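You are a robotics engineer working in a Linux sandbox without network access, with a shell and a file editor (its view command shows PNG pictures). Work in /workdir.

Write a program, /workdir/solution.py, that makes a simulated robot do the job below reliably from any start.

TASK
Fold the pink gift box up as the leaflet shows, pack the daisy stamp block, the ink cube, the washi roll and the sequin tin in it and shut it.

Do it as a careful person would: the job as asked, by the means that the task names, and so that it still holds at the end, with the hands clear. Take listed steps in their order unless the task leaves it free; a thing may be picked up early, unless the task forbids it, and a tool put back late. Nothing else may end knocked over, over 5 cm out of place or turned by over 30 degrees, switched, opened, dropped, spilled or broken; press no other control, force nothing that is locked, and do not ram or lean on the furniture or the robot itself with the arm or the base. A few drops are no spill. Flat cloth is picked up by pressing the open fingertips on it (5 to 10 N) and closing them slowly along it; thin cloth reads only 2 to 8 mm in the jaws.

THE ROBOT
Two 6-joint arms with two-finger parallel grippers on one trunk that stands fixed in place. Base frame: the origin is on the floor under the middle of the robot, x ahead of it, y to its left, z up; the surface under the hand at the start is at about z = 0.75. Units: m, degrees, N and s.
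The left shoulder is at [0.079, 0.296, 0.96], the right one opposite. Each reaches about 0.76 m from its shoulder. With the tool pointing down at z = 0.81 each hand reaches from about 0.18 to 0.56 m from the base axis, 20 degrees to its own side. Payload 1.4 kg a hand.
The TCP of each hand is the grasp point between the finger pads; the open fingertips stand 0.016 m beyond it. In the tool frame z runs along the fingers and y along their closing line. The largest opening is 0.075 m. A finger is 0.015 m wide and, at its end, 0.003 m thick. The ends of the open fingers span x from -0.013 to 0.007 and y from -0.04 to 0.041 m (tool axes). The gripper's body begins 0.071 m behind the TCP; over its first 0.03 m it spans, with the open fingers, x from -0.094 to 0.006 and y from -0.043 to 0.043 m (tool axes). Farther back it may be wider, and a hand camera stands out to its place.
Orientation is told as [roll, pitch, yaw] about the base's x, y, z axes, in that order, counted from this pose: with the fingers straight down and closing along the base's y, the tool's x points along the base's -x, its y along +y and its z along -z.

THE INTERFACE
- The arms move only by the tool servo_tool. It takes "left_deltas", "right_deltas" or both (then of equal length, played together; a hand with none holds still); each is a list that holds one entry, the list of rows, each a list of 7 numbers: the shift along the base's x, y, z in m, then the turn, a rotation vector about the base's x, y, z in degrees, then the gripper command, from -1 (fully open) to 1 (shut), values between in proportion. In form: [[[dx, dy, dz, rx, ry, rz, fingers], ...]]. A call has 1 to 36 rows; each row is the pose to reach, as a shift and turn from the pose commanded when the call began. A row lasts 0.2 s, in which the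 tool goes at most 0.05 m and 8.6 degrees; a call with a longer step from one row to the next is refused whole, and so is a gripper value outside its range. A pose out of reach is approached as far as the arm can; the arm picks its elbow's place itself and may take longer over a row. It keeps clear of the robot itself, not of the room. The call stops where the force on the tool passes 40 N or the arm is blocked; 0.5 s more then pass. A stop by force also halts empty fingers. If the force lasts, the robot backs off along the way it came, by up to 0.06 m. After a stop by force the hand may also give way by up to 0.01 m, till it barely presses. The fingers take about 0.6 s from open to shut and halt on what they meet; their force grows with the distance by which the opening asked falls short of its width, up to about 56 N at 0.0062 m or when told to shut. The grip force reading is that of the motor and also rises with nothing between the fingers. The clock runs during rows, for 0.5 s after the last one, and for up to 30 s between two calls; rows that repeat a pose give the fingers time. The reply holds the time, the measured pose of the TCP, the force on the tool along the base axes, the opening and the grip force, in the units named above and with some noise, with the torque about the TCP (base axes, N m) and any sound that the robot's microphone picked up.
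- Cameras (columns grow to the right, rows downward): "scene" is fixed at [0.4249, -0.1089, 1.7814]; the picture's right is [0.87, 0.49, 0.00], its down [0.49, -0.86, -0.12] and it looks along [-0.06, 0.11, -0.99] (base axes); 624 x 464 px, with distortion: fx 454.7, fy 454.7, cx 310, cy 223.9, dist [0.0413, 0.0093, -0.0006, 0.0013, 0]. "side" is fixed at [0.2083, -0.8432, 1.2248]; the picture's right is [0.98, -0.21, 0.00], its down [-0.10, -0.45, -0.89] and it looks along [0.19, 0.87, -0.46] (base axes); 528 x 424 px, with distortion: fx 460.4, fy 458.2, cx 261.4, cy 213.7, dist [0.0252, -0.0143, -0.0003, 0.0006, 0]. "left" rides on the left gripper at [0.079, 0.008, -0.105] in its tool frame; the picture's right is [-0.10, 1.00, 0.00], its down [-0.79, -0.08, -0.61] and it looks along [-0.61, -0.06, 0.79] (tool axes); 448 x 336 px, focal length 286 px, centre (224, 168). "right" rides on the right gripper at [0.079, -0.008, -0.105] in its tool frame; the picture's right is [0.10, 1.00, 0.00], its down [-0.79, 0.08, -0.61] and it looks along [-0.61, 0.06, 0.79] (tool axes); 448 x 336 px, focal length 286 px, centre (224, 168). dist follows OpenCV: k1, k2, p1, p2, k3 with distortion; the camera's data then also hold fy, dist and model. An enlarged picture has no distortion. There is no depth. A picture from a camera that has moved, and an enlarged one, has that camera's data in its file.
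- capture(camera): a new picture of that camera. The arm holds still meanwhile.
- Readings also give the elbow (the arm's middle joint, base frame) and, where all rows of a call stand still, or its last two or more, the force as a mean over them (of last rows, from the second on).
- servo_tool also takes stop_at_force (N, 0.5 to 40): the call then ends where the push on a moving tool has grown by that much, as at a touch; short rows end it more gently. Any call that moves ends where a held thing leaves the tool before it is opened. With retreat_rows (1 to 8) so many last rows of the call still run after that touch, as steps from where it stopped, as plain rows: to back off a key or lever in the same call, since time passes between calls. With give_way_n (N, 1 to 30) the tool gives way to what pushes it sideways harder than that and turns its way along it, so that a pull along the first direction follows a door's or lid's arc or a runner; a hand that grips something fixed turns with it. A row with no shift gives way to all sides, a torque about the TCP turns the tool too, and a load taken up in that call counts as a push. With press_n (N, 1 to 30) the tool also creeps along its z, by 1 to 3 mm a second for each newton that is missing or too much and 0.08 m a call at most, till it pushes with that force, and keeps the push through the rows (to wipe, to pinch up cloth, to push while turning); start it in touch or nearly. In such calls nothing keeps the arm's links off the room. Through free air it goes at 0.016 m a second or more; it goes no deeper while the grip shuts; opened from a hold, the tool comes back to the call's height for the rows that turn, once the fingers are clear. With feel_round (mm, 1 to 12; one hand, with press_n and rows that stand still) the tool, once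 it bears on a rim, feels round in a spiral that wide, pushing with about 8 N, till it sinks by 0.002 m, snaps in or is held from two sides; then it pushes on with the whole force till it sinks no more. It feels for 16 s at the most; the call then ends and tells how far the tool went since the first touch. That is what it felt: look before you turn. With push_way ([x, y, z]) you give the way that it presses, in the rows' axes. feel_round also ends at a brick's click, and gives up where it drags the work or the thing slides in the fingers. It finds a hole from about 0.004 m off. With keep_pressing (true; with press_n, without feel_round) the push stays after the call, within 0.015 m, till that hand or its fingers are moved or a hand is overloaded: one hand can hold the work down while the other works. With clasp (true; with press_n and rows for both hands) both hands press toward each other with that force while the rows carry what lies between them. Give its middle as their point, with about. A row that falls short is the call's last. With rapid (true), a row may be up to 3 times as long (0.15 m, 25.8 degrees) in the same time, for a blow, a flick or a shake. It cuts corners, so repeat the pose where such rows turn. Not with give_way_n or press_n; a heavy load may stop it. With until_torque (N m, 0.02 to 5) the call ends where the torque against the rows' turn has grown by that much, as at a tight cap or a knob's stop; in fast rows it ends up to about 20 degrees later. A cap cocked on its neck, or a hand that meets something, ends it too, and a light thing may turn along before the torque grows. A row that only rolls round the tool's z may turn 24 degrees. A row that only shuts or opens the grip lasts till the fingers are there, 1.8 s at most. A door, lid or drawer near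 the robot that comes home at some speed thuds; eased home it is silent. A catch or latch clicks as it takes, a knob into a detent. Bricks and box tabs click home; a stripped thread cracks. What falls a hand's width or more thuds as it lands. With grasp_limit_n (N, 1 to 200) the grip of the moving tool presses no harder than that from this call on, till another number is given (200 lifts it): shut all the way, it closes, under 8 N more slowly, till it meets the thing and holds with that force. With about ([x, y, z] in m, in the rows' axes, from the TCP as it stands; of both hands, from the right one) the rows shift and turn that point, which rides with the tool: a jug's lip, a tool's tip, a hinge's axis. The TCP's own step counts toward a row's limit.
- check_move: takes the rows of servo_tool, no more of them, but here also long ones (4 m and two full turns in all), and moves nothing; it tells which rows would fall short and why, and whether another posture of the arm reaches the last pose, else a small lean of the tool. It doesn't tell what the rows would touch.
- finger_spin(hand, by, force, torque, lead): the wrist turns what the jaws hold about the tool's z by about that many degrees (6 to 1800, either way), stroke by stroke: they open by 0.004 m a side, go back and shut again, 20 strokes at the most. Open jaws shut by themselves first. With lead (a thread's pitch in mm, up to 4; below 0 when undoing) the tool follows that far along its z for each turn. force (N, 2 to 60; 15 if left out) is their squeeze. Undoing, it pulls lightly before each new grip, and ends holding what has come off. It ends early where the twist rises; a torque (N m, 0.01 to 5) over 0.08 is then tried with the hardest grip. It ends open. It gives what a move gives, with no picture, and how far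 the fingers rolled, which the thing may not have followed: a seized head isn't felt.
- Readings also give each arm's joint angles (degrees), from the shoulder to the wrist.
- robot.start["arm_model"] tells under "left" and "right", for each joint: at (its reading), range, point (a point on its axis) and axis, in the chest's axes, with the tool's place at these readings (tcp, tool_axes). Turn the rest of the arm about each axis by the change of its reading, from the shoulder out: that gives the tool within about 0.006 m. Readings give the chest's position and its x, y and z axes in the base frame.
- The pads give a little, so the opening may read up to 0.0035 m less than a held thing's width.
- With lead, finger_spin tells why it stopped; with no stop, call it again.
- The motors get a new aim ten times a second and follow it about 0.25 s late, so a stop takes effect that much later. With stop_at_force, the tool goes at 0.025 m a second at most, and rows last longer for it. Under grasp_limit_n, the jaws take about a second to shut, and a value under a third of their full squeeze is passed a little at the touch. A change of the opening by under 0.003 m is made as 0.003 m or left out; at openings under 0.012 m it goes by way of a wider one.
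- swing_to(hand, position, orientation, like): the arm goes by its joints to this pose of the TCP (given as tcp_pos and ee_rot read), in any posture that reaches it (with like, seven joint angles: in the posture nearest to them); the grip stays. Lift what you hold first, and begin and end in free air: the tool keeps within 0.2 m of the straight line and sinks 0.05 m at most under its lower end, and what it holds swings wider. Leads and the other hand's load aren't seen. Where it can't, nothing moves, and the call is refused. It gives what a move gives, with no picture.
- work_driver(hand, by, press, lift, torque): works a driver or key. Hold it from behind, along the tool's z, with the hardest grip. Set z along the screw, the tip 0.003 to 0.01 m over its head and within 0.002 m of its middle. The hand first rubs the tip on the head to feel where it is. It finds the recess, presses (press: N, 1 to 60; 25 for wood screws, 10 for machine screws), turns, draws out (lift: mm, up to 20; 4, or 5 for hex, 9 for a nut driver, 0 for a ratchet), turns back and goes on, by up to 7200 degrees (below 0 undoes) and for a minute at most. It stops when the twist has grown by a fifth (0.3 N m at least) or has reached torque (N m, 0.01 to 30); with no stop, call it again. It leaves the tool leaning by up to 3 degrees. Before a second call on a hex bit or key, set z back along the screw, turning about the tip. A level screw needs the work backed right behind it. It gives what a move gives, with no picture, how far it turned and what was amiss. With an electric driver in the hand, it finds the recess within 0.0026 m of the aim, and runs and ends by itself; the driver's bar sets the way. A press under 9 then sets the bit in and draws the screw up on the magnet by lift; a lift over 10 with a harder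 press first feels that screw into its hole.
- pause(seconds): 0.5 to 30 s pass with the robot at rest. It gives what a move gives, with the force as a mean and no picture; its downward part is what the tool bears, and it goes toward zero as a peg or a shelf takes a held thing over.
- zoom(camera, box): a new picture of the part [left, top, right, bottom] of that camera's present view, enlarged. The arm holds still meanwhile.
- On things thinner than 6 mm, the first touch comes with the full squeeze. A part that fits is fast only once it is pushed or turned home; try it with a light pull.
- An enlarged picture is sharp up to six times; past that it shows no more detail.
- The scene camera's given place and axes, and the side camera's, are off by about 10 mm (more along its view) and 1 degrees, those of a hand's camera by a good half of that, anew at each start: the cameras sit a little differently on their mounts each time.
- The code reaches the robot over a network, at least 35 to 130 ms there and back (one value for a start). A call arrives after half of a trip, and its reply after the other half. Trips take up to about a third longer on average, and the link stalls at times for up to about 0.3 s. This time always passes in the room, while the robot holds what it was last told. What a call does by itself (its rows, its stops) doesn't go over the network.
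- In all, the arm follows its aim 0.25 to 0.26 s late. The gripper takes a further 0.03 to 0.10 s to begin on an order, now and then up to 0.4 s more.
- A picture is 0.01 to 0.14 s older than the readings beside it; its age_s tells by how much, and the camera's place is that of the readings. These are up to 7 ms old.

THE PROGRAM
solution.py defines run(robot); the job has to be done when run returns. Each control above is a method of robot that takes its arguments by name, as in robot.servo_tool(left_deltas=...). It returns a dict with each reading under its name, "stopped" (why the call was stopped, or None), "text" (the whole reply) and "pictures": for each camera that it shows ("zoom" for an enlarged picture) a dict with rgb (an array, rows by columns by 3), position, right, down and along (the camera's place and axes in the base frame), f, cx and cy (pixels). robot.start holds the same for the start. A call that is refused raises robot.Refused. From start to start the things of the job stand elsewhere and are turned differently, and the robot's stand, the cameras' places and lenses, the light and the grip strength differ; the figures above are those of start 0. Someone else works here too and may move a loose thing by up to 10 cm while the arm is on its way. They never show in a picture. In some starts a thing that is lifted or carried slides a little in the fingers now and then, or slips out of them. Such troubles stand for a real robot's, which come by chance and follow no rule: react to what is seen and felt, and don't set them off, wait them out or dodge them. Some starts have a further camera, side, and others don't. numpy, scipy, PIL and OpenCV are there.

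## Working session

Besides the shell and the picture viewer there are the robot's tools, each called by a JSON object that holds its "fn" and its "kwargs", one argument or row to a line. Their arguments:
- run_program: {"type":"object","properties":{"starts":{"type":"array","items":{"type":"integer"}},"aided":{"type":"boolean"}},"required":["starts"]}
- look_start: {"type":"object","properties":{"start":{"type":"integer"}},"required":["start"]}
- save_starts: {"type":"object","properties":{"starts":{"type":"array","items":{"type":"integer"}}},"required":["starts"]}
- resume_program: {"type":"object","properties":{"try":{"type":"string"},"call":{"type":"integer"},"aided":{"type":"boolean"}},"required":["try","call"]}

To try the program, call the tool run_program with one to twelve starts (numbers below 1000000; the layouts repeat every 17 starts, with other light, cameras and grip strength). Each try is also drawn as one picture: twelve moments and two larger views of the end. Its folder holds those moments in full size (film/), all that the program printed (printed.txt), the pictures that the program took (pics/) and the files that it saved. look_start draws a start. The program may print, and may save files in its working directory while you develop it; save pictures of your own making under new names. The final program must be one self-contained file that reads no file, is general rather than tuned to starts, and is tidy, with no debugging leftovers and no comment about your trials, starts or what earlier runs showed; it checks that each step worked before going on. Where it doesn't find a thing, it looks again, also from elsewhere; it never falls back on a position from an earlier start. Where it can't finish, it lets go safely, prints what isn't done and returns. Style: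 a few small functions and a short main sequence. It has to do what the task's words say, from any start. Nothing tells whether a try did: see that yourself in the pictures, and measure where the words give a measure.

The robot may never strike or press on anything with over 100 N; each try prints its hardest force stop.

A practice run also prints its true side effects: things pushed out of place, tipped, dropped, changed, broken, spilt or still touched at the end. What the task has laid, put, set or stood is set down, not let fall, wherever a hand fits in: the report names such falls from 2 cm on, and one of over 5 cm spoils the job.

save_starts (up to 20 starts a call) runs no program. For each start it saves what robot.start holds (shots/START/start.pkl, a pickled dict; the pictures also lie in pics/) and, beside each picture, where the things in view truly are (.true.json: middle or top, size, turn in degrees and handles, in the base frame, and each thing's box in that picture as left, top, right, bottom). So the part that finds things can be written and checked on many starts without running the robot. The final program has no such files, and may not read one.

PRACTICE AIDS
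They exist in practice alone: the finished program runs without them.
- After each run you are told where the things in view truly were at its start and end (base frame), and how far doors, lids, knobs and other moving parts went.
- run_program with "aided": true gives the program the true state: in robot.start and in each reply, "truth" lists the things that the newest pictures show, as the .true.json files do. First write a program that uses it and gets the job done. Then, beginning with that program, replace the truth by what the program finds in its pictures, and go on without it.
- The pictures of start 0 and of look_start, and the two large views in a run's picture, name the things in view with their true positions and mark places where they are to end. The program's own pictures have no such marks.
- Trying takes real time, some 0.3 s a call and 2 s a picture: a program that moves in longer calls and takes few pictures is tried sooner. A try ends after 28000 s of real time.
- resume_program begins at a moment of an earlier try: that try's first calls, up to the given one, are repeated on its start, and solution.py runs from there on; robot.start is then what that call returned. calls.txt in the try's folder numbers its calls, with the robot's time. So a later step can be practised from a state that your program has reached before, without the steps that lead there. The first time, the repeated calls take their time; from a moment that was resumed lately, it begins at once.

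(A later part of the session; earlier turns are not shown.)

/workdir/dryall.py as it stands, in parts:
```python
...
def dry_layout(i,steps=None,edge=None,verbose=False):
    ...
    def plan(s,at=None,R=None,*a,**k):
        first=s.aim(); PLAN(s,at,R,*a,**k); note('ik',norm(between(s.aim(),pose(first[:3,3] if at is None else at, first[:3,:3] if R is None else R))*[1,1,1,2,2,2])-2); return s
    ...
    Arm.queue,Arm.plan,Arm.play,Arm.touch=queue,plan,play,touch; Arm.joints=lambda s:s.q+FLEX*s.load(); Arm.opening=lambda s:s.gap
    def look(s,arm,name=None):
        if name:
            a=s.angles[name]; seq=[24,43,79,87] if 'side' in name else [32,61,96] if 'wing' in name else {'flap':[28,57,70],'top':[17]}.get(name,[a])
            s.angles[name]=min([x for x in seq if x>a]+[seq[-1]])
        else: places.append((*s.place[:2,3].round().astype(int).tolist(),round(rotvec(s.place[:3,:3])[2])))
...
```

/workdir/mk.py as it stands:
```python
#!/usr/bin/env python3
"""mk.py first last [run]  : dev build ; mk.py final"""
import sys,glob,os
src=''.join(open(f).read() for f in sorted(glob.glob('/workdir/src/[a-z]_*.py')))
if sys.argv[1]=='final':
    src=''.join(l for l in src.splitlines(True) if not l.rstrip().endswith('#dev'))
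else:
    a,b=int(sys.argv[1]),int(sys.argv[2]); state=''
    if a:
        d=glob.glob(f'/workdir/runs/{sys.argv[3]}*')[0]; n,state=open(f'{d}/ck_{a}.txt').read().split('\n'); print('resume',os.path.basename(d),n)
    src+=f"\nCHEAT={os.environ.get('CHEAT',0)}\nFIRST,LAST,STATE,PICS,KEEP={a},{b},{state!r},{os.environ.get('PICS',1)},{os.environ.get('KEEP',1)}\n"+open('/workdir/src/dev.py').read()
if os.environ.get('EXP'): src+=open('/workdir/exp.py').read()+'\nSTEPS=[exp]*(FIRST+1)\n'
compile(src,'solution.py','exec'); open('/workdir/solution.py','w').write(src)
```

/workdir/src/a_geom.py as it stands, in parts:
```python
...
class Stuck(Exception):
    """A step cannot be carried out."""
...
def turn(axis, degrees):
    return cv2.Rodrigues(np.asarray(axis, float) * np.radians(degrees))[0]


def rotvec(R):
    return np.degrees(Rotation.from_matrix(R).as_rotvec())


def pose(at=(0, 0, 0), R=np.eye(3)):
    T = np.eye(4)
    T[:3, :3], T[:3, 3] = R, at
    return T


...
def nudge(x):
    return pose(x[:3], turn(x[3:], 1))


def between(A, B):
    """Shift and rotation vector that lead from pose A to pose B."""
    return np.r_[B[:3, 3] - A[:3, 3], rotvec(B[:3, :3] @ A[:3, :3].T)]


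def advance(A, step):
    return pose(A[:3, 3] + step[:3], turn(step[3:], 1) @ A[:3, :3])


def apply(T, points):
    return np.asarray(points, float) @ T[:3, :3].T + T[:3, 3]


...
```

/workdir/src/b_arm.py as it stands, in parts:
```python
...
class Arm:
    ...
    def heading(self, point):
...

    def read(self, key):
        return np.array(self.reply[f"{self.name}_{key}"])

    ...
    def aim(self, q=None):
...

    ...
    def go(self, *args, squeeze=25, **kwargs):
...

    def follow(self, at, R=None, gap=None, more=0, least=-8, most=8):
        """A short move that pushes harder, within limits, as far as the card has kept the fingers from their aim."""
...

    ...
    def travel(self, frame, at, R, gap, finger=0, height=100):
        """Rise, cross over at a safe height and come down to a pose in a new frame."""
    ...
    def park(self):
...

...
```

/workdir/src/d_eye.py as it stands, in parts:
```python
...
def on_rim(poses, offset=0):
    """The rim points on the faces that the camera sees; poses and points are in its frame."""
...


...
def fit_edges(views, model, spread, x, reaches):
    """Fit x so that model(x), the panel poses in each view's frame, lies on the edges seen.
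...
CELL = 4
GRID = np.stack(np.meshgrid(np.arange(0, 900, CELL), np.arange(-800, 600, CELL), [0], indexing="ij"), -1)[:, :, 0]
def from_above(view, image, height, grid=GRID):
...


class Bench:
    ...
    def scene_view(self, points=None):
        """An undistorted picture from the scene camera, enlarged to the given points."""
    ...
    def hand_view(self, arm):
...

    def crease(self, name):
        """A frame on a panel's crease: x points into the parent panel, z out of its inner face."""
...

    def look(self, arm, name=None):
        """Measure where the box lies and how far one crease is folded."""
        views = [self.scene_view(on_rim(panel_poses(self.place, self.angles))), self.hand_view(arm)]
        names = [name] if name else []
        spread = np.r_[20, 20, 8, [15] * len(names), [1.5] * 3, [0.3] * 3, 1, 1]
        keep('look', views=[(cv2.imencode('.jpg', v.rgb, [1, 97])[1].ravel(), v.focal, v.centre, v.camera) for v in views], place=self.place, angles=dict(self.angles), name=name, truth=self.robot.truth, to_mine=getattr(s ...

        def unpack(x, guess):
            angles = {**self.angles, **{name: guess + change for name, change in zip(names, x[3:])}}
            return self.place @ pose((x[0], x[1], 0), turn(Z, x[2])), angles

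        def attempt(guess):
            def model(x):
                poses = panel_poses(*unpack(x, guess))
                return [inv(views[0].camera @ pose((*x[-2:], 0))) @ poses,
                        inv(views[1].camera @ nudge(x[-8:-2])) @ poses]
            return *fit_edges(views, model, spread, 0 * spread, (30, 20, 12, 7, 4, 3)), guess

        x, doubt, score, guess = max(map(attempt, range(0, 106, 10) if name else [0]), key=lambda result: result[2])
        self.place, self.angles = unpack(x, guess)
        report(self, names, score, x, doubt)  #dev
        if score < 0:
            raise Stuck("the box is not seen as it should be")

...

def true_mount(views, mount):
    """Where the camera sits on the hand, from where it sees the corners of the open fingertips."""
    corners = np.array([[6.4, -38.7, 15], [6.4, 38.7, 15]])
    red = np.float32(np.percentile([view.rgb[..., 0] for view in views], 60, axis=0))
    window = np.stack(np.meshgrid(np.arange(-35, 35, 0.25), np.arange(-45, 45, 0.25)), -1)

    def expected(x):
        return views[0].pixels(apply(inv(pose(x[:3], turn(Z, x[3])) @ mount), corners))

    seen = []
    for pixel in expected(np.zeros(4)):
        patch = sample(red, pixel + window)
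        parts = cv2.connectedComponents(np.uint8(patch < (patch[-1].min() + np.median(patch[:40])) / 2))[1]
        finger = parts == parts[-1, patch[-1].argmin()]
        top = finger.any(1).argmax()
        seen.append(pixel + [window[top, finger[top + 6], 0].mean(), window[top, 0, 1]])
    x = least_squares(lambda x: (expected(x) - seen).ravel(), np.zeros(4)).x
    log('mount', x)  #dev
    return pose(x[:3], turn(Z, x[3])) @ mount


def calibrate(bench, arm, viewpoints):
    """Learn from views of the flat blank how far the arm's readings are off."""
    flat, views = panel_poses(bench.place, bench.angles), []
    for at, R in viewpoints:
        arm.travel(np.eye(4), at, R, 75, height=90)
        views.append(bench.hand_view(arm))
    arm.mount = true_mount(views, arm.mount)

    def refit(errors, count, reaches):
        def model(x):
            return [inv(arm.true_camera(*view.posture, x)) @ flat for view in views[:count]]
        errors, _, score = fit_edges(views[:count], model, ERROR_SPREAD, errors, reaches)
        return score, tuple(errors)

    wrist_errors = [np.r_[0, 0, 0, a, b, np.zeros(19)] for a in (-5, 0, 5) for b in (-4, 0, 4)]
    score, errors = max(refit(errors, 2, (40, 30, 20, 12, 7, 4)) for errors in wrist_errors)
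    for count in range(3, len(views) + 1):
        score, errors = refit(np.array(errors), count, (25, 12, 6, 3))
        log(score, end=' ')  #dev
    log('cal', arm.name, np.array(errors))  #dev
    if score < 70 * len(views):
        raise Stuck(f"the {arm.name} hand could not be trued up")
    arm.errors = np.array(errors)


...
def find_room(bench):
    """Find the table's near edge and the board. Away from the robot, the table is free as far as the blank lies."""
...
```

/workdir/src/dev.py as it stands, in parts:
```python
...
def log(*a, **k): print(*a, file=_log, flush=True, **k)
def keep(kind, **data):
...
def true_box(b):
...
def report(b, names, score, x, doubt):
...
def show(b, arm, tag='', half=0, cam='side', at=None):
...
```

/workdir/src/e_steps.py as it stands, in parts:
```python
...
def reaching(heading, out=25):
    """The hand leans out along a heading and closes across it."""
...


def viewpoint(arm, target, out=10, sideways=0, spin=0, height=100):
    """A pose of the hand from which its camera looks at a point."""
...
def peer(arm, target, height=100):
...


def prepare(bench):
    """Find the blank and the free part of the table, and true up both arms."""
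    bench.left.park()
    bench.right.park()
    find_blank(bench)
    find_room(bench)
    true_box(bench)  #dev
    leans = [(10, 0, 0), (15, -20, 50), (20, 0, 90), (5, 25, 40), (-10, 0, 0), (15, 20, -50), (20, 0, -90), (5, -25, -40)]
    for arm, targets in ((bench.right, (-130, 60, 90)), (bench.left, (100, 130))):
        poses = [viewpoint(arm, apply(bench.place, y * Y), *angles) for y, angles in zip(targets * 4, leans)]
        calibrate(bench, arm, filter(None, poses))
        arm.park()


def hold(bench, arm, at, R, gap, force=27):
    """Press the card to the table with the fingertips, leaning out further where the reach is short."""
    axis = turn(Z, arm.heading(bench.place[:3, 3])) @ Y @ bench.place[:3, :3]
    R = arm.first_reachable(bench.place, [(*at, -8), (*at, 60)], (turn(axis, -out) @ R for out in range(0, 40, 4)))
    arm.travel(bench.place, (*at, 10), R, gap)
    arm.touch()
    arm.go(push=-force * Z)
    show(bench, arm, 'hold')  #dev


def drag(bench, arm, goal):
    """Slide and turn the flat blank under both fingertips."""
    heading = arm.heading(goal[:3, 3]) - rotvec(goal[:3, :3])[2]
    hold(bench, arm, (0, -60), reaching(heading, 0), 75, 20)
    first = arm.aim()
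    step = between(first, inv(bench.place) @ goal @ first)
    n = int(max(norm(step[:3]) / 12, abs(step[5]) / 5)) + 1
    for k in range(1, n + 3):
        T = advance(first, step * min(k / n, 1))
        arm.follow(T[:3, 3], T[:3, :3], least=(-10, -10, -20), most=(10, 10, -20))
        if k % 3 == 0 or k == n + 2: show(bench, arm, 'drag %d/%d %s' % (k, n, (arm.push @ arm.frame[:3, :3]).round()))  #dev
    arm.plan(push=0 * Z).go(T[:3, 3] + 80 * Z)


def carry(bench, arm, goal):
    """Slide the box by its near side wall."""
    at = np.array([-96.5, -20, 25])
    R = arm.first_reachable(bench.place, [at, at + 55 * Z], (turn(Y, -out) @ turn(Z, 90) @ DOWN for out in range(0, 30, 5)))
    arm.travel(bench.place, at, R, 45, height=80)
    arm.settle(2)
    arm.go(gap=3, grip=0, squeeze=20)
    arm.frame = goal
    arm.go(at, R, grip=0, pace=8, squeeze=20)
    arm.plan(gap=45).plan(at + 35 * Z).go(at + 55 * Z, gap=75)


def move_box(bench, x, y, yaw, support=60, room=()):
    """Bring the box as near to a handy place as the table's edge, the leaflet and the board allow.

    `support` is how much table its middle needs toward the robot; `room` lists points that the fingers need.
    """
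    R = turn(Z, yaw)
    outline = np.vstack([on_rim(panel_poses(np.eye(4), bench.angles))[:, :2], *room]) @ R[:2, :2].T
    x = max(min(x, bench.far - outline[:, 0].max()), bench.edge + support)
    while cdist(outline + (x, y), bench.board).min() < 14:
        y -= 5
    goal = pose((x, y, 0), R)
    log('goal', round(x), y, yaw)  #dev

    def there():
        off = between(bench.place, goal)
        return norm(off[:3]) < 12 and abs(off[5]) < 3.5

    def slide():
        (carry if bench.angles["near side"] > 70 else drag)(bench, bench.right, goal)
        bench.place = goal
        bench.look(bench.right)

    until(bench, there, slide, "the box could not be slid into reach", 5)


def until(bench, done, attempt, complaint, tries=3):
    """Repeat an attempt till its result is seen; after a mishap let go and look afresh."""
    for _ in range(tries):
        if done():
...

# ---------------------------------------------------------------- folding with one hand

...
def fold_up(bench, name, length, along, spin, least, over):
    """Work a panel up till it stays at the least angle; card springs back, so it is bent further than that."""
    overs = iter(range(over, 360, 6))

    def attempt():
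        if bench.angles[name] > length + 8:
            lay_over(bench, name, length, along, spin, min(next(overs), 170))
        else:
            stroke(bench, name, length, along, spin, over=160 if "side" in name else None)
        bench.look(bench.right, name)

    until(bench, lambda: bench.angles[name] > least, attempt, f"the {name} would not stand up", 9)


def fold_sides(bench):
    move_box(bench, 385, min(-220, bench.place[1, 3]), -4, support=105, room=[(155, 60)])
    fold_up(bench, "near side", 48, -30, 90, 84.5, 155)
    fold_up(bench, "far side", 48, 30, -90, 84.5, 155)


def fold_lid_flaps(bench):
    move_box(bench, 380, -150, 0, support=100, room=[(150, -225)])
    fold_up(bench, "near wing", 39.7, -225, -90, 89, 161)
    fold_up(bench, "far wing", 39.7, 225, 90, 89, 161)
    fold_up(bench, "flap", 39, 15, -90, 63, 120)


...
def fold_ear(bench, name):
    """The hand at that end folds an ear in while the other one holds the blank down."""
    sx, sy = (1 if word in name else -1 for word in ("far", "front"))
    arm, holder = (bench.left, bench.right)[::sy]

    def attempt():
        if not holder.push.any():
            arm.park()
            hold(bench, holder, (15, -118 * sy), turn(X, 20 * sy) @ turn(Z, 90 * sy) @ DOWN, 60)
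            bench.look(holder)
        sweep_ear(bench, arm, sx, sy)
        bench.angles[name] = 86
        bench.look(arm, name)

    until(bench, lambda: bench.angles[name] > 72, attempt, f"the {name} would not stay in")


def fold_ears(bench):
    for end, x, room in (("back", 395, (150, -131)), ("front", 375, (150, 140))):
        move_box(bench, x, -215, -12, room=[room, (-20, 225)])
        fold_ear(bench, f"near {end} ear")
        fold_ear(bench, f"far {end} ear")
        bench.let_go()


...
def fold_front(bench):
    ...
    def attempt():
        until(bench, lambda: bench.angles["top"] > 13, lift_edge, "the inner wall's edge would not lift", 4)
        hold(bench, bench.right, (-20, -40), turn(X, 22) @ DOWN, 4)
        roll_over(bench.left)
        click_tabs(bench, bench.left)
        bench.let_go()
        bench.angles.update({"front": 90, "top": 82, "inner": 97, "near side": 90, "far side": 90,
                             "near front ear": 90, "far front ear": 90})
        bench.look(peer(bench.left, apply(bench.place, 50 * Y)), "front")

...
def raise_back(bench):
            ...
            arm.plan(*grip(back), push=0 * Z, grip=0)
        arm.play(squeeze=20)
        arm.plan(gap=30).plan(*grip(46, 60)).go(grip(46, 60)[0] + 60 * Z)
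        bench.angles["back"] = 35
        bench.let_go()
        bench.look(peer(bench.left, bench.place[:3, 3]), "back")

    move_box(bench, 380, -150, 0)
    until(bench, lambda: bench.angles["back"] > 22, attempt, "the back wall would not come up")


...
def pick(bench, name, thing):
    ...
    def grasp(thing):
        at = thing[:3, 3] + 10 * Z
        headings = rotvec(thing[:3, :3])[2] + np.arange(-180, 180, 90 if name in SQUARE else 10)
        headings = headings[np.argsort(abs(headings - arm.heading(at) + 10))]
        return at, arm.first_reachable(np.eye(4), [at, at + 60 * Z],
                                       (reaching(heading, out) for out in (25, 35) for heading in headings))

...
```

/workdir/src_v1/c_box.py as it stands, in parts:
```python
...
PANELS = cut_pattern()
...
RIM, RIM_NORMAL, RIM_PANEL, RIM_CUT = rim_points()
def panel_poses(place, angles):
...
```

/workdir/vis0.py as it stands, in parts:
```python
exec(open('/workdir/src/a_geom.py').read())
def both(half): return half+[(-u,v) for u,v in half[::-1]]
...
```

```bash
cd /workdir && python3 - <<'E'
p='src/a_geom.py'; s=open(p).read()
s=s.replace('''def pose(at=''','''def yaw_of(T):
    return np.degrees(np.arctan2(T[1, 0], T[0, 0]))


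def pose(at=''',1)
open(p,'w').write(s)

p='src/d_eye.py'; s=open(p).read()
a=s.index('    def look(self'); b=s.index('def true_mount')
s=s[:a]+'''    def search(self):
        """Find the box roughly, wherever it lies, by its shape from above."""
        view = self.scene_view()
        seen = np.float32(from_above(view, view.pink, 3) > 0.15) - 0.5 * from_above(view, view.clear, 3)
        slant = (self.place - view.camera)[:2, 3] / view.camera[2, 3]
        matches = []
        for yaw in range(-180, 180, 4):
            shape = np.zeros((181, 181), np.float32)
            for T, panel in zip(panel_poses(pose(R=turn(Z, yaw)), self.angles), PANELS.values()):
                corners = panel[3] @ T[:3, :2].T + T[:3, 3]
                cv2.fillPoly(shape, [np.int32((corners[:, :2] + corners[:, 2:] * slant)[:, ::-1] / CELL + 90.5)], 1)
            overlap = cv2.filter2D(seen, -1, shape, borderType=cv2.BORDER_CONSTANT)
            matches.append((overlap.max(), yaw, overlap.argmax()))
        _, yaw, cell = max(matches)
        self.place = pose(GRID.reshape(-1, 3)[cell], turn(Z, yaw))
        log('search', self.place[:2, 3], yaw)  #dev

    def look(self, arm=None, name=None):
        """Measure where the box lies and how far one crease is folded, from above and from a hand."""
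        views = [self.scene_view(on_rim(panel_poses(self.place, self.angles)))]
        views += [self.hand_view(arm)] if arm else []
        names = [name] if name else []
        spread = np.r_[20, 20, 8, [15] * len(names), [1.5] * 3, [0.3] * 3, 1, 1]
        keep('look', views=[(cv2.imencode('.jpg', v.rgb, [1, 97])[1].ravel(), v.focal, v.centre, v.camera) for v in views], place=self.place, angles=dict(self.angles), name=name, truth=self.robot.truth, to_mine=getattr(self, 'to_mine', None), arm=arm and arm.name)  #dev

        def unpack(x, guess):
            angles = {**self.angles, **{name: guess + change for name, change in zip(names, x[3:])}}
            return self.place @ pose((x[0], x[1], 0), turn(Z, x[2])), angles

        def attempt(guess):
            def model(x):
                poses, errors = panel_poses(*unpack(x, guess)), (pose((*x[-2:], 0)), nudge(x[-8:-2]))
                return [inv(view.camera @ error) @ poses for view, error in zip(views, errors)]
            return *fit_edges(views, model, spread, 0 * spread, (30, 20, 12, 7, 4, 3)), guess

        x, doubt, score, guess = max(map(attempt, range(0, 106, 10) if name else [0]), key=lambda result: result[2])
        if score < 20:
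            log('  look#%d low' % _kept[0], score)  #dev
            raise Stuck("the box is not seen as it should be")
        self.place, self.angles = unpack(x, guess)
        report(self, names, score, x, doubt)  #dev

    def let_go(self):
        for arm in self.left, self.right:
            arm.park()


def find_blank(bench):
    """Find the flat blank from above, and true the scene camera up on it."""
    bench.search()
    view = bench.scene_view(apply(bench.place, RIM))

    def place(x):
        return bench.place @ pose((x[0], x[1], 0), turn(Z, x[2]))

    x, _, score = fit_edges([view], lambda x: [inv(view.camera @ nudge(x[3:])) @ panel_poses(place(x), bench.angles)],
                            np.r_[50, 50, 20, 10, 10, 20, 1, 1, 0.5], np.zeros(9), (20, 12, 7, 4, 3, 3))
    log('blank', place(x)[:2, 3], x, score)  #dev
    if score < 150:
        raise Stuck("the flat box was not found")
    bench.place, bench.scene_fix = place(x), view.camera @ nudge(x[3:]) @ inv(view.camera) @ bench.scene_fix


'''+s[b:]
s=s.replace('''def calibrate(bench, arm, viewpoints):
    """Learn from views of the flat blank how far the arm's readings are off."""
    flat, views = panel_poses(bench.place, bench.angles), []
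    for at, R in viewpoints:
        arm.travel(np.eye(4), at, R, 75, height=90)
        views.append(bench.hand_view(arm))
''','''def calibrate(bench, arm, viewpoints):
    """Learn from views of the flat blank how far the arm's readings are off."""
    place, flat, views = bench.place, panel_poses(bench.place, bench.angles), []
    for at, R in viewpoints:
        arm.travel(np.eye(4), at, R, 75, height=90)
        views.append(bench.hand_view(arm))
    arm.park()
    bench.look()
    if norm(between(place, bench.place)) > 2.5:
        raise Stuck("the box was moved")
''')
open(p,'w').write(s)

p='src/e_steps.py'; s=open(p).read()
a=s.index('def prepare('); b=s.index('def hold(')
s=s[:a]+'''def until(bench, done, attempt, complaint, tries=3, crease=None):
    """Repeat an attempt till its result is seen; after a mishap let go and look afresh."""
    for _ in range(tries):
        if done():
            return
        try:
            attempt()
        except Stuck:
            log('MISHAP', complaint, '|', traceback.format_exc().splitlines()[-1][17:], re.findall(r', in (\\w+)', traceback.format_exc())[2:])  #dev
            bench.let_go()
            bench.search()
            bench.look(crease and peer(bench.right, bench.crease(crease)[:3, 3], 130), crease)
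    if not done():
        raise Stuck(complaint)


def true_up(bench, arm, targets):
    leans = [(10, 0, 0), (15, -20, 50), (20, 0, 90), (5, 25, 40), (-10, 0, 0), (15, 20, -50), (20, 0, -90), (5, -25, -40)]

    def attempt():
        poses = [viewpoint(arm, apply(bench.place, y * Y), *angles) for y, angles in zip(targets * 4, leans)]
        calibrate(bench, arm, filter(None, poses))

    until(bench, lambda: arm.errors.any(), attempt, f"the {arm.name} hand could not be trued up")


def prepare(bench):
    """Find the blank and the free part of the table, and true up both arms."""
    bench.let_go()
    find_blank(bench)
    find_room(bench)
    true_box(bench)  #dev
    true_up(bench, bench.right, (-130, 60, 90))
    true_up(bench, bench.left, (100, 130))


'''+s[b:]
a=s.index('def drag('); b=s.index('def carry(')
s=s[:a]+'''def drag(bench, arm, goal):
    """Slide the flat blank by its centre of weight; that cannot turn it."""
    hold(bench, arm, (0, -60), reaching(arm.heading(goal[:3, 3]) - yaw_of(bench.place), 0), 4, 16)
    first, way = arm.aim()[:3, 3], apply(inv(bench.place), goal[:3, 3])
    arm.go(push=4.5 * way / norm(way) - 16 * Z)
    for t in [*np.linspace(0, 1, int(norm(way) / 10) + 2)[1:], 1]:
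        arm.follow(first + way * t, least=(-8, -8, -16), most=(8, 8, -16))
    show(bench, arm, 'dragged %s' % (arm.push @ arm.frame[:3, :3]).round())  #dev
    arm.plan(push=0 * Z).plan(first + way + 20 * Z).go(first + way + 80 * Z, gap=75)


'''+s[b:]
a=s.index('def move_box('); b=s.index('# ---------------------------------------------------------------- folding with one hand')
s=s[:a]+'''def move_box(bench, x, y, yaw, support=60, room=()):
    """Bring the box as near to a handy place as the table's edge, the leaflet and the board allow.

    `support` is how much table its middle needs toward the robot; `room` lists points that the fingers need.
    """
    flat, R = bench.angles["near side"] < 70, turn(Z, yaw)
    outline = np.vstack([on_rim(panel_poses(np.eye(4), bench.angles)), *room])
    x = max(min(x, bench.far - (outline @ R[0]).max()), bench.edge + support)
    for aside in range(0, 100, 5):
        goal = pose((x, y - aside, 0), R)
        swept = [apply(advance(bench.place, between(bench.place, goal) * t), outline) for t in (0.4, 0.7, 1)]
        if cdist(np.vstack(swept)[:, :2], bench.board).min() > (22 if flat else 14):
            break
    log('goal', round(x), round(y - aside), round(yaw))  #dev

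    def there():
        off = between(bench.place, goal)
        return norm(off[:3]) < 20 if flat else norm(off[:3]) < 12 and abs(off[5]) < 3.5

    def slide():
        (drag if flat else carry)(bench, bench.right, goal)
        bench.place = goal
        bench.look(bench.right)

    until(bench, there, slide, "the box could not be slid into reach", 5)


'''+s[b:]
s=s.replace('''    move_box(bench, 385, min(-220, bench.place[1, 3]), -4, support=105, room=[(155, 60)])
    fold_up(bench, "near side", 48, -30, 90, 84.5, 155)
''','''    move_box(bench, 395, min(-185, bench.place[1, 3]), yaw_of(bench.place), support=110)
    fold_up(bench, "near side", 48, -30, 90, 84.5, 155)
    move_box(bench, 385, -220, -8, support=80, room=[(155, 60, 0)])
''')
s=s.replace('room=[(150, -225)]','room=[(150, -225, 0)]').replace('(150, -131))','(150, -131, 0))').replace('(150, 140))','(150, 140, 0))').replace('(-20, 225)]','(-20, 225, 0)]')
s=s.replace('would not stand up", 9)','would not stand up", 9, name)').replace('would not stay in")','would not stay in", 3, name)')
s=s.replace('would not lift", 4)','would not lift", 4, "top")').replace('would not come up")','would not come up", 3, "back")')
s=s.replace("headings = rotvec(thing[:3, :3])[2] +","headings = yaw_of(thing) +")
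open(p,'w').write(s)
s=open('dryall.py').read().replace("def look(s,arm,name=None)","def look(s,arm=None,name=None)"); open('dryall.py','w').write(s)
E
timeout 500 python3 - <<'E'
exec(open('/workdir/dryall.py').read())
for i in (3,4,1,11): dry_layout(i)
E
```

```text
3 edge 350 [(460, -270, -21), (430, -220, -8), (410, -270, -12), (410, -270, -12), (410, -235, -12), (410, -235, -12), (450, -150, 0), (410, -150, 0)]
      fold_sides/stroke:near side ik 3
      fold_sides/lay_over:near side ik 3
      fold_front/roll_over: ik 4
      fold_lid_flaps/stroke:near wing ik 7
      fold_lid_flaps/lay_over:near wing ik 5
      fold_lid_flaps/stroke:far wing ik 7
4 edge 250 [(395, -205, -39), (385, -220, -8), (395, -215, -12), (395, -215, -12), (375, -220, -12), (375, -220, -12), (380, -150, 0)]
1 edge 200 [(393, -185, 15), (385, -220, -8), (395, -215, -12), (395, -215, -12), (375, -215, -12), (375, -215, -12), (380, -150, 0)]
      pack_things/pick:daisy stamp block leaflet 0
11 edge 300 [(410, -300, -12), (385, -230, -8), (395, -235, -12), (395, -235, -12), (375, -220, -12), (375, -220, -12), (400, -150, 0), (380, -150, 0)]
```

```bash
cd /workdir && sed -i 's/move_box(bench, 385, -220, -8, support=80, room=\[(155, 60, 0)\])/move_box(bench, 388, -215, -12, support=80, room=[(155, 60, 0), (-20, 225, 0)])/' src/e_steps.py && timeout 500 python3 - <<'E'
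exec(open('/workdir/dryall.py').read())
for i in (3,8,1): dry_layout(i)
E
CHEAT=1 PICS=0 ./mk.py 0 7
```

```text
3 edge 350 [(460, -270, -21), (430, -260, -12), (410, -235, -12), (410, -235, -12), (410, -235, -12), (450, -150, 0), (410, -150, 0)]
      fold_sides/stroke:near side ik 3
      fold_sides/lay_over:near side ik 3
      fold_front/roll_over: ik 4
      fold_lid_flaps/stroke:near wing ik 7
      fold_lid_flaps/lay_over:near wing ik 5
      fold_lid_flaps/stroke:far wing ik 7
8 edge 150 [(348, -235, -12), (385, -265, -12), (385, -265, -12), (337, -225, -12), (337, -225, -12), (363, -150, 0), (380, -150, 0)]
1 edge 200 [(393, -185, 15), (388, -215, -12), (388, -215, -12), (375, -215, -12), (375, -215, -12), (380, -150, 0)]
      pack_things/pick:daisy stamp block leaflet 0
```

{"fn": "run_program", "kwargs": {
  "starts": [4,1,3,8],
  "aided": true
}}

```text
start 4: the program ran to its end; ended at 723 s after 339 calls; force stops 0; side effects: none; picture: runs/083_start4/film.png
truly, at the start (base frame, m): pink gift box middle [0.431, -0.19, 0.751], turned 141.0 degrees; daisy stamp block middle [0.361, 0.151, 0.768], turned 20.0 degrees; pink gift box inside top [0.43, -0.191, 0.753], turned 141.0 degrees; ink cube middle [0.438, 0.173, 0.768], turned 10.0 degrees; washi roll middle [0.386, 0.065, 0.768], turned -164.0 degrees; sequin tin middle [0.463, 0.087, 0.767], turned 26.0 degrees; order board middle [0.412, 0.119, 0.754], turned 16.0 degrees; pink gift box right side middle [0.338, -0.113, 0.751], turned to 0.0 degrees (shut 90.0, open 0.0); pink gift box right back ear middle [0.268, -0.198, 0.751], turned to 0.0 degrees (shut 90.0, open 0.0); pink gift box right front ear middle [0.41, -0.026, 0.751], turned to -0.0 degrees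 (shut 90.0, open 0.0); pink gift box back wall middle [0.361, -0.275, 0.751], turned to -0.0 degrees (shut 90.0, open 0.0); pink gift box right lid wing middle [0.206, -0.289, 0.751], turned to 0.0 degrees (shut 90.0, open 0.0); pink gift box front wall middle [0.502, -0.104, 0.751], turned to -0.0 degrees (shut 90.0, open 0.0); pink gift box lid middle [0.294, -0.357, 0.751], turned to -0.0 degrees (shut 90.0, open 0.0); pink gift box wall top middle [0.519, -0.083, 0.751], turned to -0.0 degrees (shut 90.0, open 0.0); pink gift box inner wall middle [0.536, -0.062, 0.751], turned to -0.0 degrees (shut 90.0, open 0.0)
truly, at the end (base frame, m): pink gift box middle [0.397, -0.218, 0.752], turned 169.0 degrees; daisy stamp block middle [0.361, 0.151, 0.768], turned 20.0 degrees; pink gift box inside top [0.396, -0.219, 0.753], turned 169.0 degrees; ink cube middle [0.438, 0.173, 0.768], turned 10.0 degrees; washi roll middle [0.374, 0.062, 0.768], turned -165.0 degrees; sequin tin middle [0.463, 0.087, 0.767], turned 26.0 degrees; pink gift box right front ear middle [0.346, -0.122, 0.776], turned to 89.6 degrees (shut 90.0, open 0.0); pink gift box wall top middle [0.413, -0.136, 0.8], turned to 77.3 degrees (shut 90.0, open 0.0); pink gift box front wall middle [0.414, -0.132, 0.776], turned to 89.6 degrees (shut 90.0, open 0.0); pink gift box inner wall middle [0.412, -0.139, 0.777], turned to 101.7 degrees (shut 90.0, open 0.0); pink gift box right side middle [0.301, -0.199, 0.776], turned to 88.6 degrees (shut 90.0, open 0.0); pink gift box left front ear middle [0.48, -0.149, 0.776], turned to 89.6 degrees (shut 90.0, open 0.0); pink gift box right back ear middle [0.311, -0.287, 0.776], turned to 87.0 degrees (shut 90.0, open 0.0); pink gift box left side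 middle [0.492, -0.237, 0.776], turned to 88.6 degrees (shut 90.0, open 0.0); order board middle [0.412, 0.119, 0.754], turned 16.0 degrees; pink gift box left back ear middle [0.449, -0.314, 0.776], turned to 87.0 degrees (shut 90.0, open 0.0)
truly, parts that move: pink gift box right side turns from 90 (shut) to 0 (open) degrees: 0 at the start, 0 to 141.1 on the way, 88.6 at the end; pink gift box right back ear turns from 90 (shut) to 0 (open) degrees: 0 at the start, -13.7 to 146.7 on the way, 87 at the end; pink gift box right front ear turns from 90 (shut) to 0 (open) degrees: -0 at the start, -13.7 to 142.8 on the way, 89.6 at the end; pink gift box back wall turns from 90 (shut) to 0 (open) degrees: -0 at the start, -0 to 0.2 on the way, 0 at the end; pink gift box right lid wing turns from 90 (shut) to 0 (open) degrees: 0 at the start, 0 to 0 on the way, 0 at the end; pink gift box front wall turns from 90 (shut) to 0 (open) degrees: -0 at the start, -0.1 to 91.2 on the way, 89.6 at the end; pink gift box lid turns from 90 (shut) to 0 (open) degrees: -0 at the start, -0.1 to 0.3 on the way, -0 at the end; pink gift box wall top turns from 90 (shut) to 0 (open) degrees: -0 at the start, -0 to 97.5 on the way, 77.3 at the end

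start 1: the program ran to its end; ended at 573 s after 276 calls; force stops 0; side effects: none; picture: runs/083_start1/film.png
truly, at the start (base frame, m): pink gift box middle [0.393, -0.133, 0.751], turned -165.0 degrees; daisy stamp block middle [0.547, 0.223, 0.768], turned -144.0 degrees; pink gift box inside top [0.393, -0.135, 0.753], turned -165.0 degrees; ink cube middle [0.478, 0.181, 0.768], turned -154.0 degrees; washi roll middle [0.5, 0.299, 0.768], turned 32.0 degrees; sequin tin middle [0.431, 0.257, 0.767], turned -138.0 degrees; pink gift box right front ear middle [0.247, -0.055, 0.751], turned to -0.0 degrees (shut 90.0, open 0.0); pink gift box right side middle [0.276, -0.164, 0.751], turned to 0.0 degrees (shut 90.0, open 0.0); pink gift box front wall middle [0.364, -0.026, 0.751], turned to -0.0 degrees (shut 90.0, open 0.0); pink gift box wall top middle [0.357, 0.0, 0.751], turned to -0.0 degrees (shut 90.0, open 0.0); pink gift box inner wall middle [0.35, 0.026, 0.751], turned to 0.0 degrees (shut 90.0, open 0.0); order board middle [0.489, 0.24, 0.754], turned -148.0 degrees; pink gift box right back ear middle [0.304, -0.271, 0.751], turned to 0.0 degrees (shut 90.0, open 0.0); pink gift box left front ear middle [0.48, 0.006, 0.751], turned to -0.0 degrees (shut 90.0, open 0.0); pink gift box back wall middle [0.421, -0.24, 0.751], turned to -0.0 degrees (shut 90.0, open 0.0); pink gift box left side middle [0.509, -0.102, 0.751], turned to 0.0 degrees (shut 90.0, open 0.0)
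truly, at the end (base frame, m): pink gift box middle [0.4, -0.215, 0.752], turned 168.0 degrees; daisy stamp block middle [0.547, 0.223, 0.768], turned -144.0 degrees; pink gift box inside top [0.4, -0.217, 0.753], turned 168.0 degrees; ink cube middle [0.478, 0.181, 0.768], turned -154.0 degrees; washi roll middle [0.5, 0.299, 0.768], turned 32.0 degrees; sequin tin middle [0.431, 0.257, 0.767], turned -138.0 degrees; pink gift box lid flap middle [0.335, -0.526, 0.752], turned to 0.0 degrees (shut 90.0, open 0.0); pink gift box right lid wing middle [0.247, -0.407, 0.752], turned to 0.0 degrees (shut 90.0, open 0.0); pink gift box lid middle [0.356, -0.427, 0.752], turned to -0.0 degrees (shut 90.0, open 0.0); pink gift box right back ear middle [0.277, -0.302, 0.775], turned to -9.7 degrees (shut 90.0, open 0.0); pink gift box left lid wing middle [0.464, -0.452, 0.752], turned to 0.1 degrees (shut 90.0, open 0.0); pink gift box back wall middle [0.377, -0.323, 0.752], turned to 0.0 degrees (shut 90.0, open 0.0); pink gift box left back ear middle [0.478, -0.343, 0.775], turned to -8.9 degrees (shut 90.0, open 0.0); pink gift box right side middle [0.304, -0.195, 0.776], turned to 86.5 degrees (shut 90.0, open 0.0); pink gift box left side middle [0.496, -0.235, 0.776], turned to 86.1 degrees (shut 90.0, open 0.0); order board middle [0.489, 0.24, 0.754], turned -148.0 degrees
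truly, parts that move: pink gift box right front ear turns from 90 (shut) to 0 (open) degrees: -0 at the start, -24.7 to -0 on the way, -9.7 at the end; pink gift box right side turns from 90 (shut) to 0 (open) degrees: 0 at the start, 0 to 144.9 on the way, 86.5 at the end; pink gift box front wall turns from 90 (shut) to 0 (open) degrees: -0 at the start, -0.1 to 0.1 on the way, -0.1 at the end; pink gift box wall top turns from 90 (shut) to 0 (open) degrees: -0 at the start, -0 to 0.4 on the way, 0.4 at the end; pink gift box inner wall turns from 90 (shut) to 0 (open) degrees: 0 at the start, 0 to 0 on the way, -0 at the end; pink gift box right back ear turns from 90 (shut) to 0 (open) degrees: 0 at the start, -24.7 to 0 on the way, -9.7 at the end; pink gift box left front ear turns from 90 (shut) to 0 (open) degrees: -0 at the start, -23.7 to -0 on the way, -9 at the end; pink gift box back wall turns from 90 (shut) to 0 (open) degrees: -0 at the start, -0.1 to 0.1 on the way, 0 at the end

start 3: the program ran to its end; ended at 515 s after 259 calls; force stops 1, the hardest at 40 N; side effects: none; picture: runs/083_start3/film.png
truly, at the start (base frame, m): pink gift box middle [0.552, -0.21, 0.751], turned 159.0 degrees; daisy stamp block middle [0.492, 0.154, 0.768], turned -45.0 degrees; pink gift box inside top [0.551, -0.212, 0.753], turned 159.0 degrees; ink cube middle [0.544, 0.093, 0.768], turned -55.0 degrees; washi roll middle [0.424, 0.095, 0.768], turned 131.0 degrees; sequin tin middle [0.476, 0.034, 0.767], turned -39.0 degrees; order board middle [0.484, 0.094, 0.754], turned -49.0 degrees; pink gift box right back ear middle [0.4, -0.27, 0.751], turned to 0.0 degrees (shut 90.0, open 0.0); pink gift box right side middle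 [0.439, -0.167, 0.751], turned to 0.0 degrees (shut 90.0, open 0.0); pink gift box right front ear middle [0.479, -0.062, 0.751], turned to -0.0 degrees (shut 90.0, open 0.0); pink gift box right lid wing middle [0.37, -0.375, 0.751], turned to 0.0 degrees (shut 90.0, open 0.0); pink gift box back wall middle [0.512, -0.313, 0.751], turned to -0.0 degrees (shut 90.0, open 0.0); pink gift box lid middle [0.475, -0.412, 0.751], turned to 0.0 degrees (shut 90.0, open 0.0); pink gift box front wall middle [0.591, -0.106, 0.751], turned to -0.0 degrees (shut 90.0, open 0.0); pink gift box wall top middle [0.601, -0.081, 0.751], turned to -0.0 degrees (shut 90.0, open 0.0); pink gift box inner wall middle [0.611, -0.056, 0.751], turned to 0.0 degrees (shut 90.0, open 0.0)
truly, at the end (base frame, m): pink gift box middle [0.407, -0.244, 0.752], turned 167.0 degrees; daisy stamp block middle [0.492, 0.154, 0.768], turned -45.0 degrees; pink gift box inside top [0.407, -0.245, 0.753], turned 167.0 degrees; ink cube middle [0.544, 0.093, 0.768], turned -55.0 degrees; washi roll middle [0.424, 0.095, 0.768], turned 131.0 degrees; sequin tin middle [0.476, 0.034, 0.767], turned -39.0 degrees; pink gift box right lid wing middle [0.251, -0.434, 0.751], turned to -0.0 degrees (shut 90.0, open 0.0); pink gift box lid flap middle [0.338, -0.553, 0.752], turned to 0.0 degrees (shut 90.0, open 0.0); pink gift box lid middle [0.36, -0.455, 0.751], turned to 0.0 degrees (shut 90.0, open 0.0); pink gift box right back ear middle [0.284, -0.329, 0.775], turned to -8.8 degrees (shut 90.0, open 0.0); pink gift box back wall middle [0.383, -0.352, 0.752], turned to -0.0 degrees (shut 90.0, open 0.0); pink gift box left lid wing middle [0.467, -0.482, 0.752], turned to 0.1 degrees (shut 90.0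, open 0.0); pink gift box left back ear middle [0.482, -0.373, 0.775], turned to -7.6 degrees (shut 90.0, open 0.0); pink gift box right side middle [0.312, -0.222, 0.776], turned to 86.1 degrees (shut 90.0, open 0.0); pink gift box left side middle [0.503, -0.265, 0.776], turned to 86.7 degrees (shut 90.0, open 0.0)
truly, parts that move: pink gift box right back ear turns from 90 (shut) to 0 (open) degrees: 0 at the start, -23.3 to 0.1 on the way, -8.8 at the end; pink gift box right side turns from 90 (shut) to 0 (open) degrees: 0 at the start, 0 to 144.4 on the way, 86.1 at the end; pink gift box right front ear turns from 90 (shut) to 0 (open) degrees: -0 at the start, -23.4 to -0 on the way, -8.8 at the end; pink gift box right lid wing turns from 90 (shut) to 0 (open) degrees: 0 at the start, 0 to 0 on the way, -0 at the end; pink gift box back wall turns from 90 (shut) to 0 (open) degrees: -0 at the start, -0 to 0.5 on the way, -0 at the end; pink gift box lid turns from 90 (shut) to 0 (open) degrees: 0 at the start, -0.1 to 0 on the way, 0 at the end; pink gift box front wall turns from 90 (shut) to 0 (open) degrees: -0 at the start, -0.1 to 0.6 on the way, -0.1 at the end; pink gift box wall top turns from 90 (shut) to 0 (open) degrees: -0 at the start, -0 to 0.5 on the way, 0.5 at the end

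start 8: the program ran to its end; ended at 342 s after 172 calls; force stops 0; side effects: none; picture: runs/083_start8/film.png
truly, at the start (base frame, m): pink gift box middle [0.367, -0.228, 0.751], turned 179.0 degrees; daisy stamp block middle [0.442, 0.105, 0.768], turned -127.0 degrees; pink gift box inside top [0.367, -0.23, 0.753], turned 179.0 degrees; ink cube middle [0.39, 0.044, 0.768], turned -137.0 degrees; washi roll middle [0.374, 0.164, 0.768], turned 49.0 degrees; sequin tin middle [0.322, 0.103, 0.767], turned -121.0 degrees; pink gift box right front ear middle [0.249, -0.113, 0.751], turned to -0.0 degrees (shut 90.0, open 0.0); pink gift box front wall middle [0.37, -0.117, 0.751], turned to -0.0 degrees (shut 90.0, open 0.0); pink gift box wall top middle [0.37, -0.09, 0.751], turned to -0.0 degrees (shut 90.0, open 0.0); pink gift box right side middle [0.247, -0.225, 0.751], turned to 0.0 degrees (shut 90.0, open 0.0); pink gift box inner wall middle [0.371, -0.063, 0.751], turned to 0.0 degrees (shut 90.0, open 0.0); pink gift box left front ear middle [0.49, -0.118, 0.751], turned to -0.0 degrees (shut 90.0, open 0.0); pink gift box right back ear middle [0.245, -0.336, 0.751], turned to 0.0 degrees (shut 90.0, open 0.0); pink gift box back wall middle [0.365, -0.339, 0.751], turned to -0.0 degrees (shut 90.0, open 0.0); pink gift box left side middle [0.488, -0.231, 0.751], turned to 0.0 degrees (shut 90.0, open 0.0); order board middle [0.382, 0.104, 0.754], turned -131.0 degrees
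truly, at the end (base frame, m): pink gift box middle [0.357, -0.221, 0.752], turned 179.0 degrees; daisy stamp block middle [0.442, 0.105, 0.768], turned -127.0 degrees; pink gift box inside top [0.357, -0.223, 0.753], turned 179.0 degrees; ink cube middle [0.39, 0.044, 0.768], turned -137.0 degrees; washi roll middle [0.374, 0.164, 0.768], turned 49.0 degrees; sequin tin middle [0.322, 0.103, 0.767], turned -121.0 degrees; pink gift box right lid wing middle [0.241, -0.438, 0.752], turned to 0.0 degrees (shut 90.0, open 0.0); pink gift box lid flap middle [0.349, -0.539, 0.751], turned to 0.0 degrees (shut 90.0, open 0.0); pink gift box lid middle [0.352, -0.438, 0.751], turned to 0.0 degrees (shut 90.0, open 0.0); pink gift box right back ear middle [0.234, -0.329, 0.752], turned to 0.0 degrees (shut 90.0, open 0.0); pink gift box back wall middle [0.354, -0.332, 0.751], turned to -0.0 degrees (shut 90.0, open 0.0); pink gift box left lid wing middle [0.462, -0.443, 0.752], turned to 0.0 degrees (shut 90.0, open 0.0); pink gift box left back ear middle [0.475, -0.334, 0.752], turned to 0.0 degrees (shut 90.0, open 0.0); pink gift box right side middle [0.236, -0.218, 0.752], turned to 0.0 degrees (shut 90.0, open 0.0); gift box leaflet middle [0.624, -0.327, 0.883], turned -88.0 degrees; pink gift box left side middle [0.477, -0.224, 0.752], turned to 0.0 degrees (shut 90.0, open 0.0)
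truly, parts that move: pink gift box right front ear turns from 90 (shut) to 0 (open) degrees: -0 at the start, -0 to -0 on the way, 0 at the end; pink gift box front wall turns from 90 (shut) to 0 (open) degrees: -0 at the start, -0 to -0 on the way, 0 at the end; pink gift box wall top turns from 90 (shut) to 0 (open) degrees: -0 at the start, -0 to -0 on the way, 0 at the end; pink gift box right side turns from 90 (shut) to 0 (open) degrees: 0 at the start, 0 to 0 on the way, 0 at the end; pink gift box inner wall turns from 90 (shut) to 0 (open) degrees: 0 at the start, 0 to 0 on the way, 0 at the end; pink gift box left front ear turns from 90 (shut) to 0 (open) degrees: -0 at the start, -0 to -0 on the way, -0 at the end; pink gift box right back ear turns from 90 (shut) to 0 (open) degrees: 0 at the start, 0 to 0 on the way, 0 at the end; pink gift box back wall turns from 90 (shut) to 0 (open) degrees: -0 at the start, -0 to -0 on the way, -0 at the end
```

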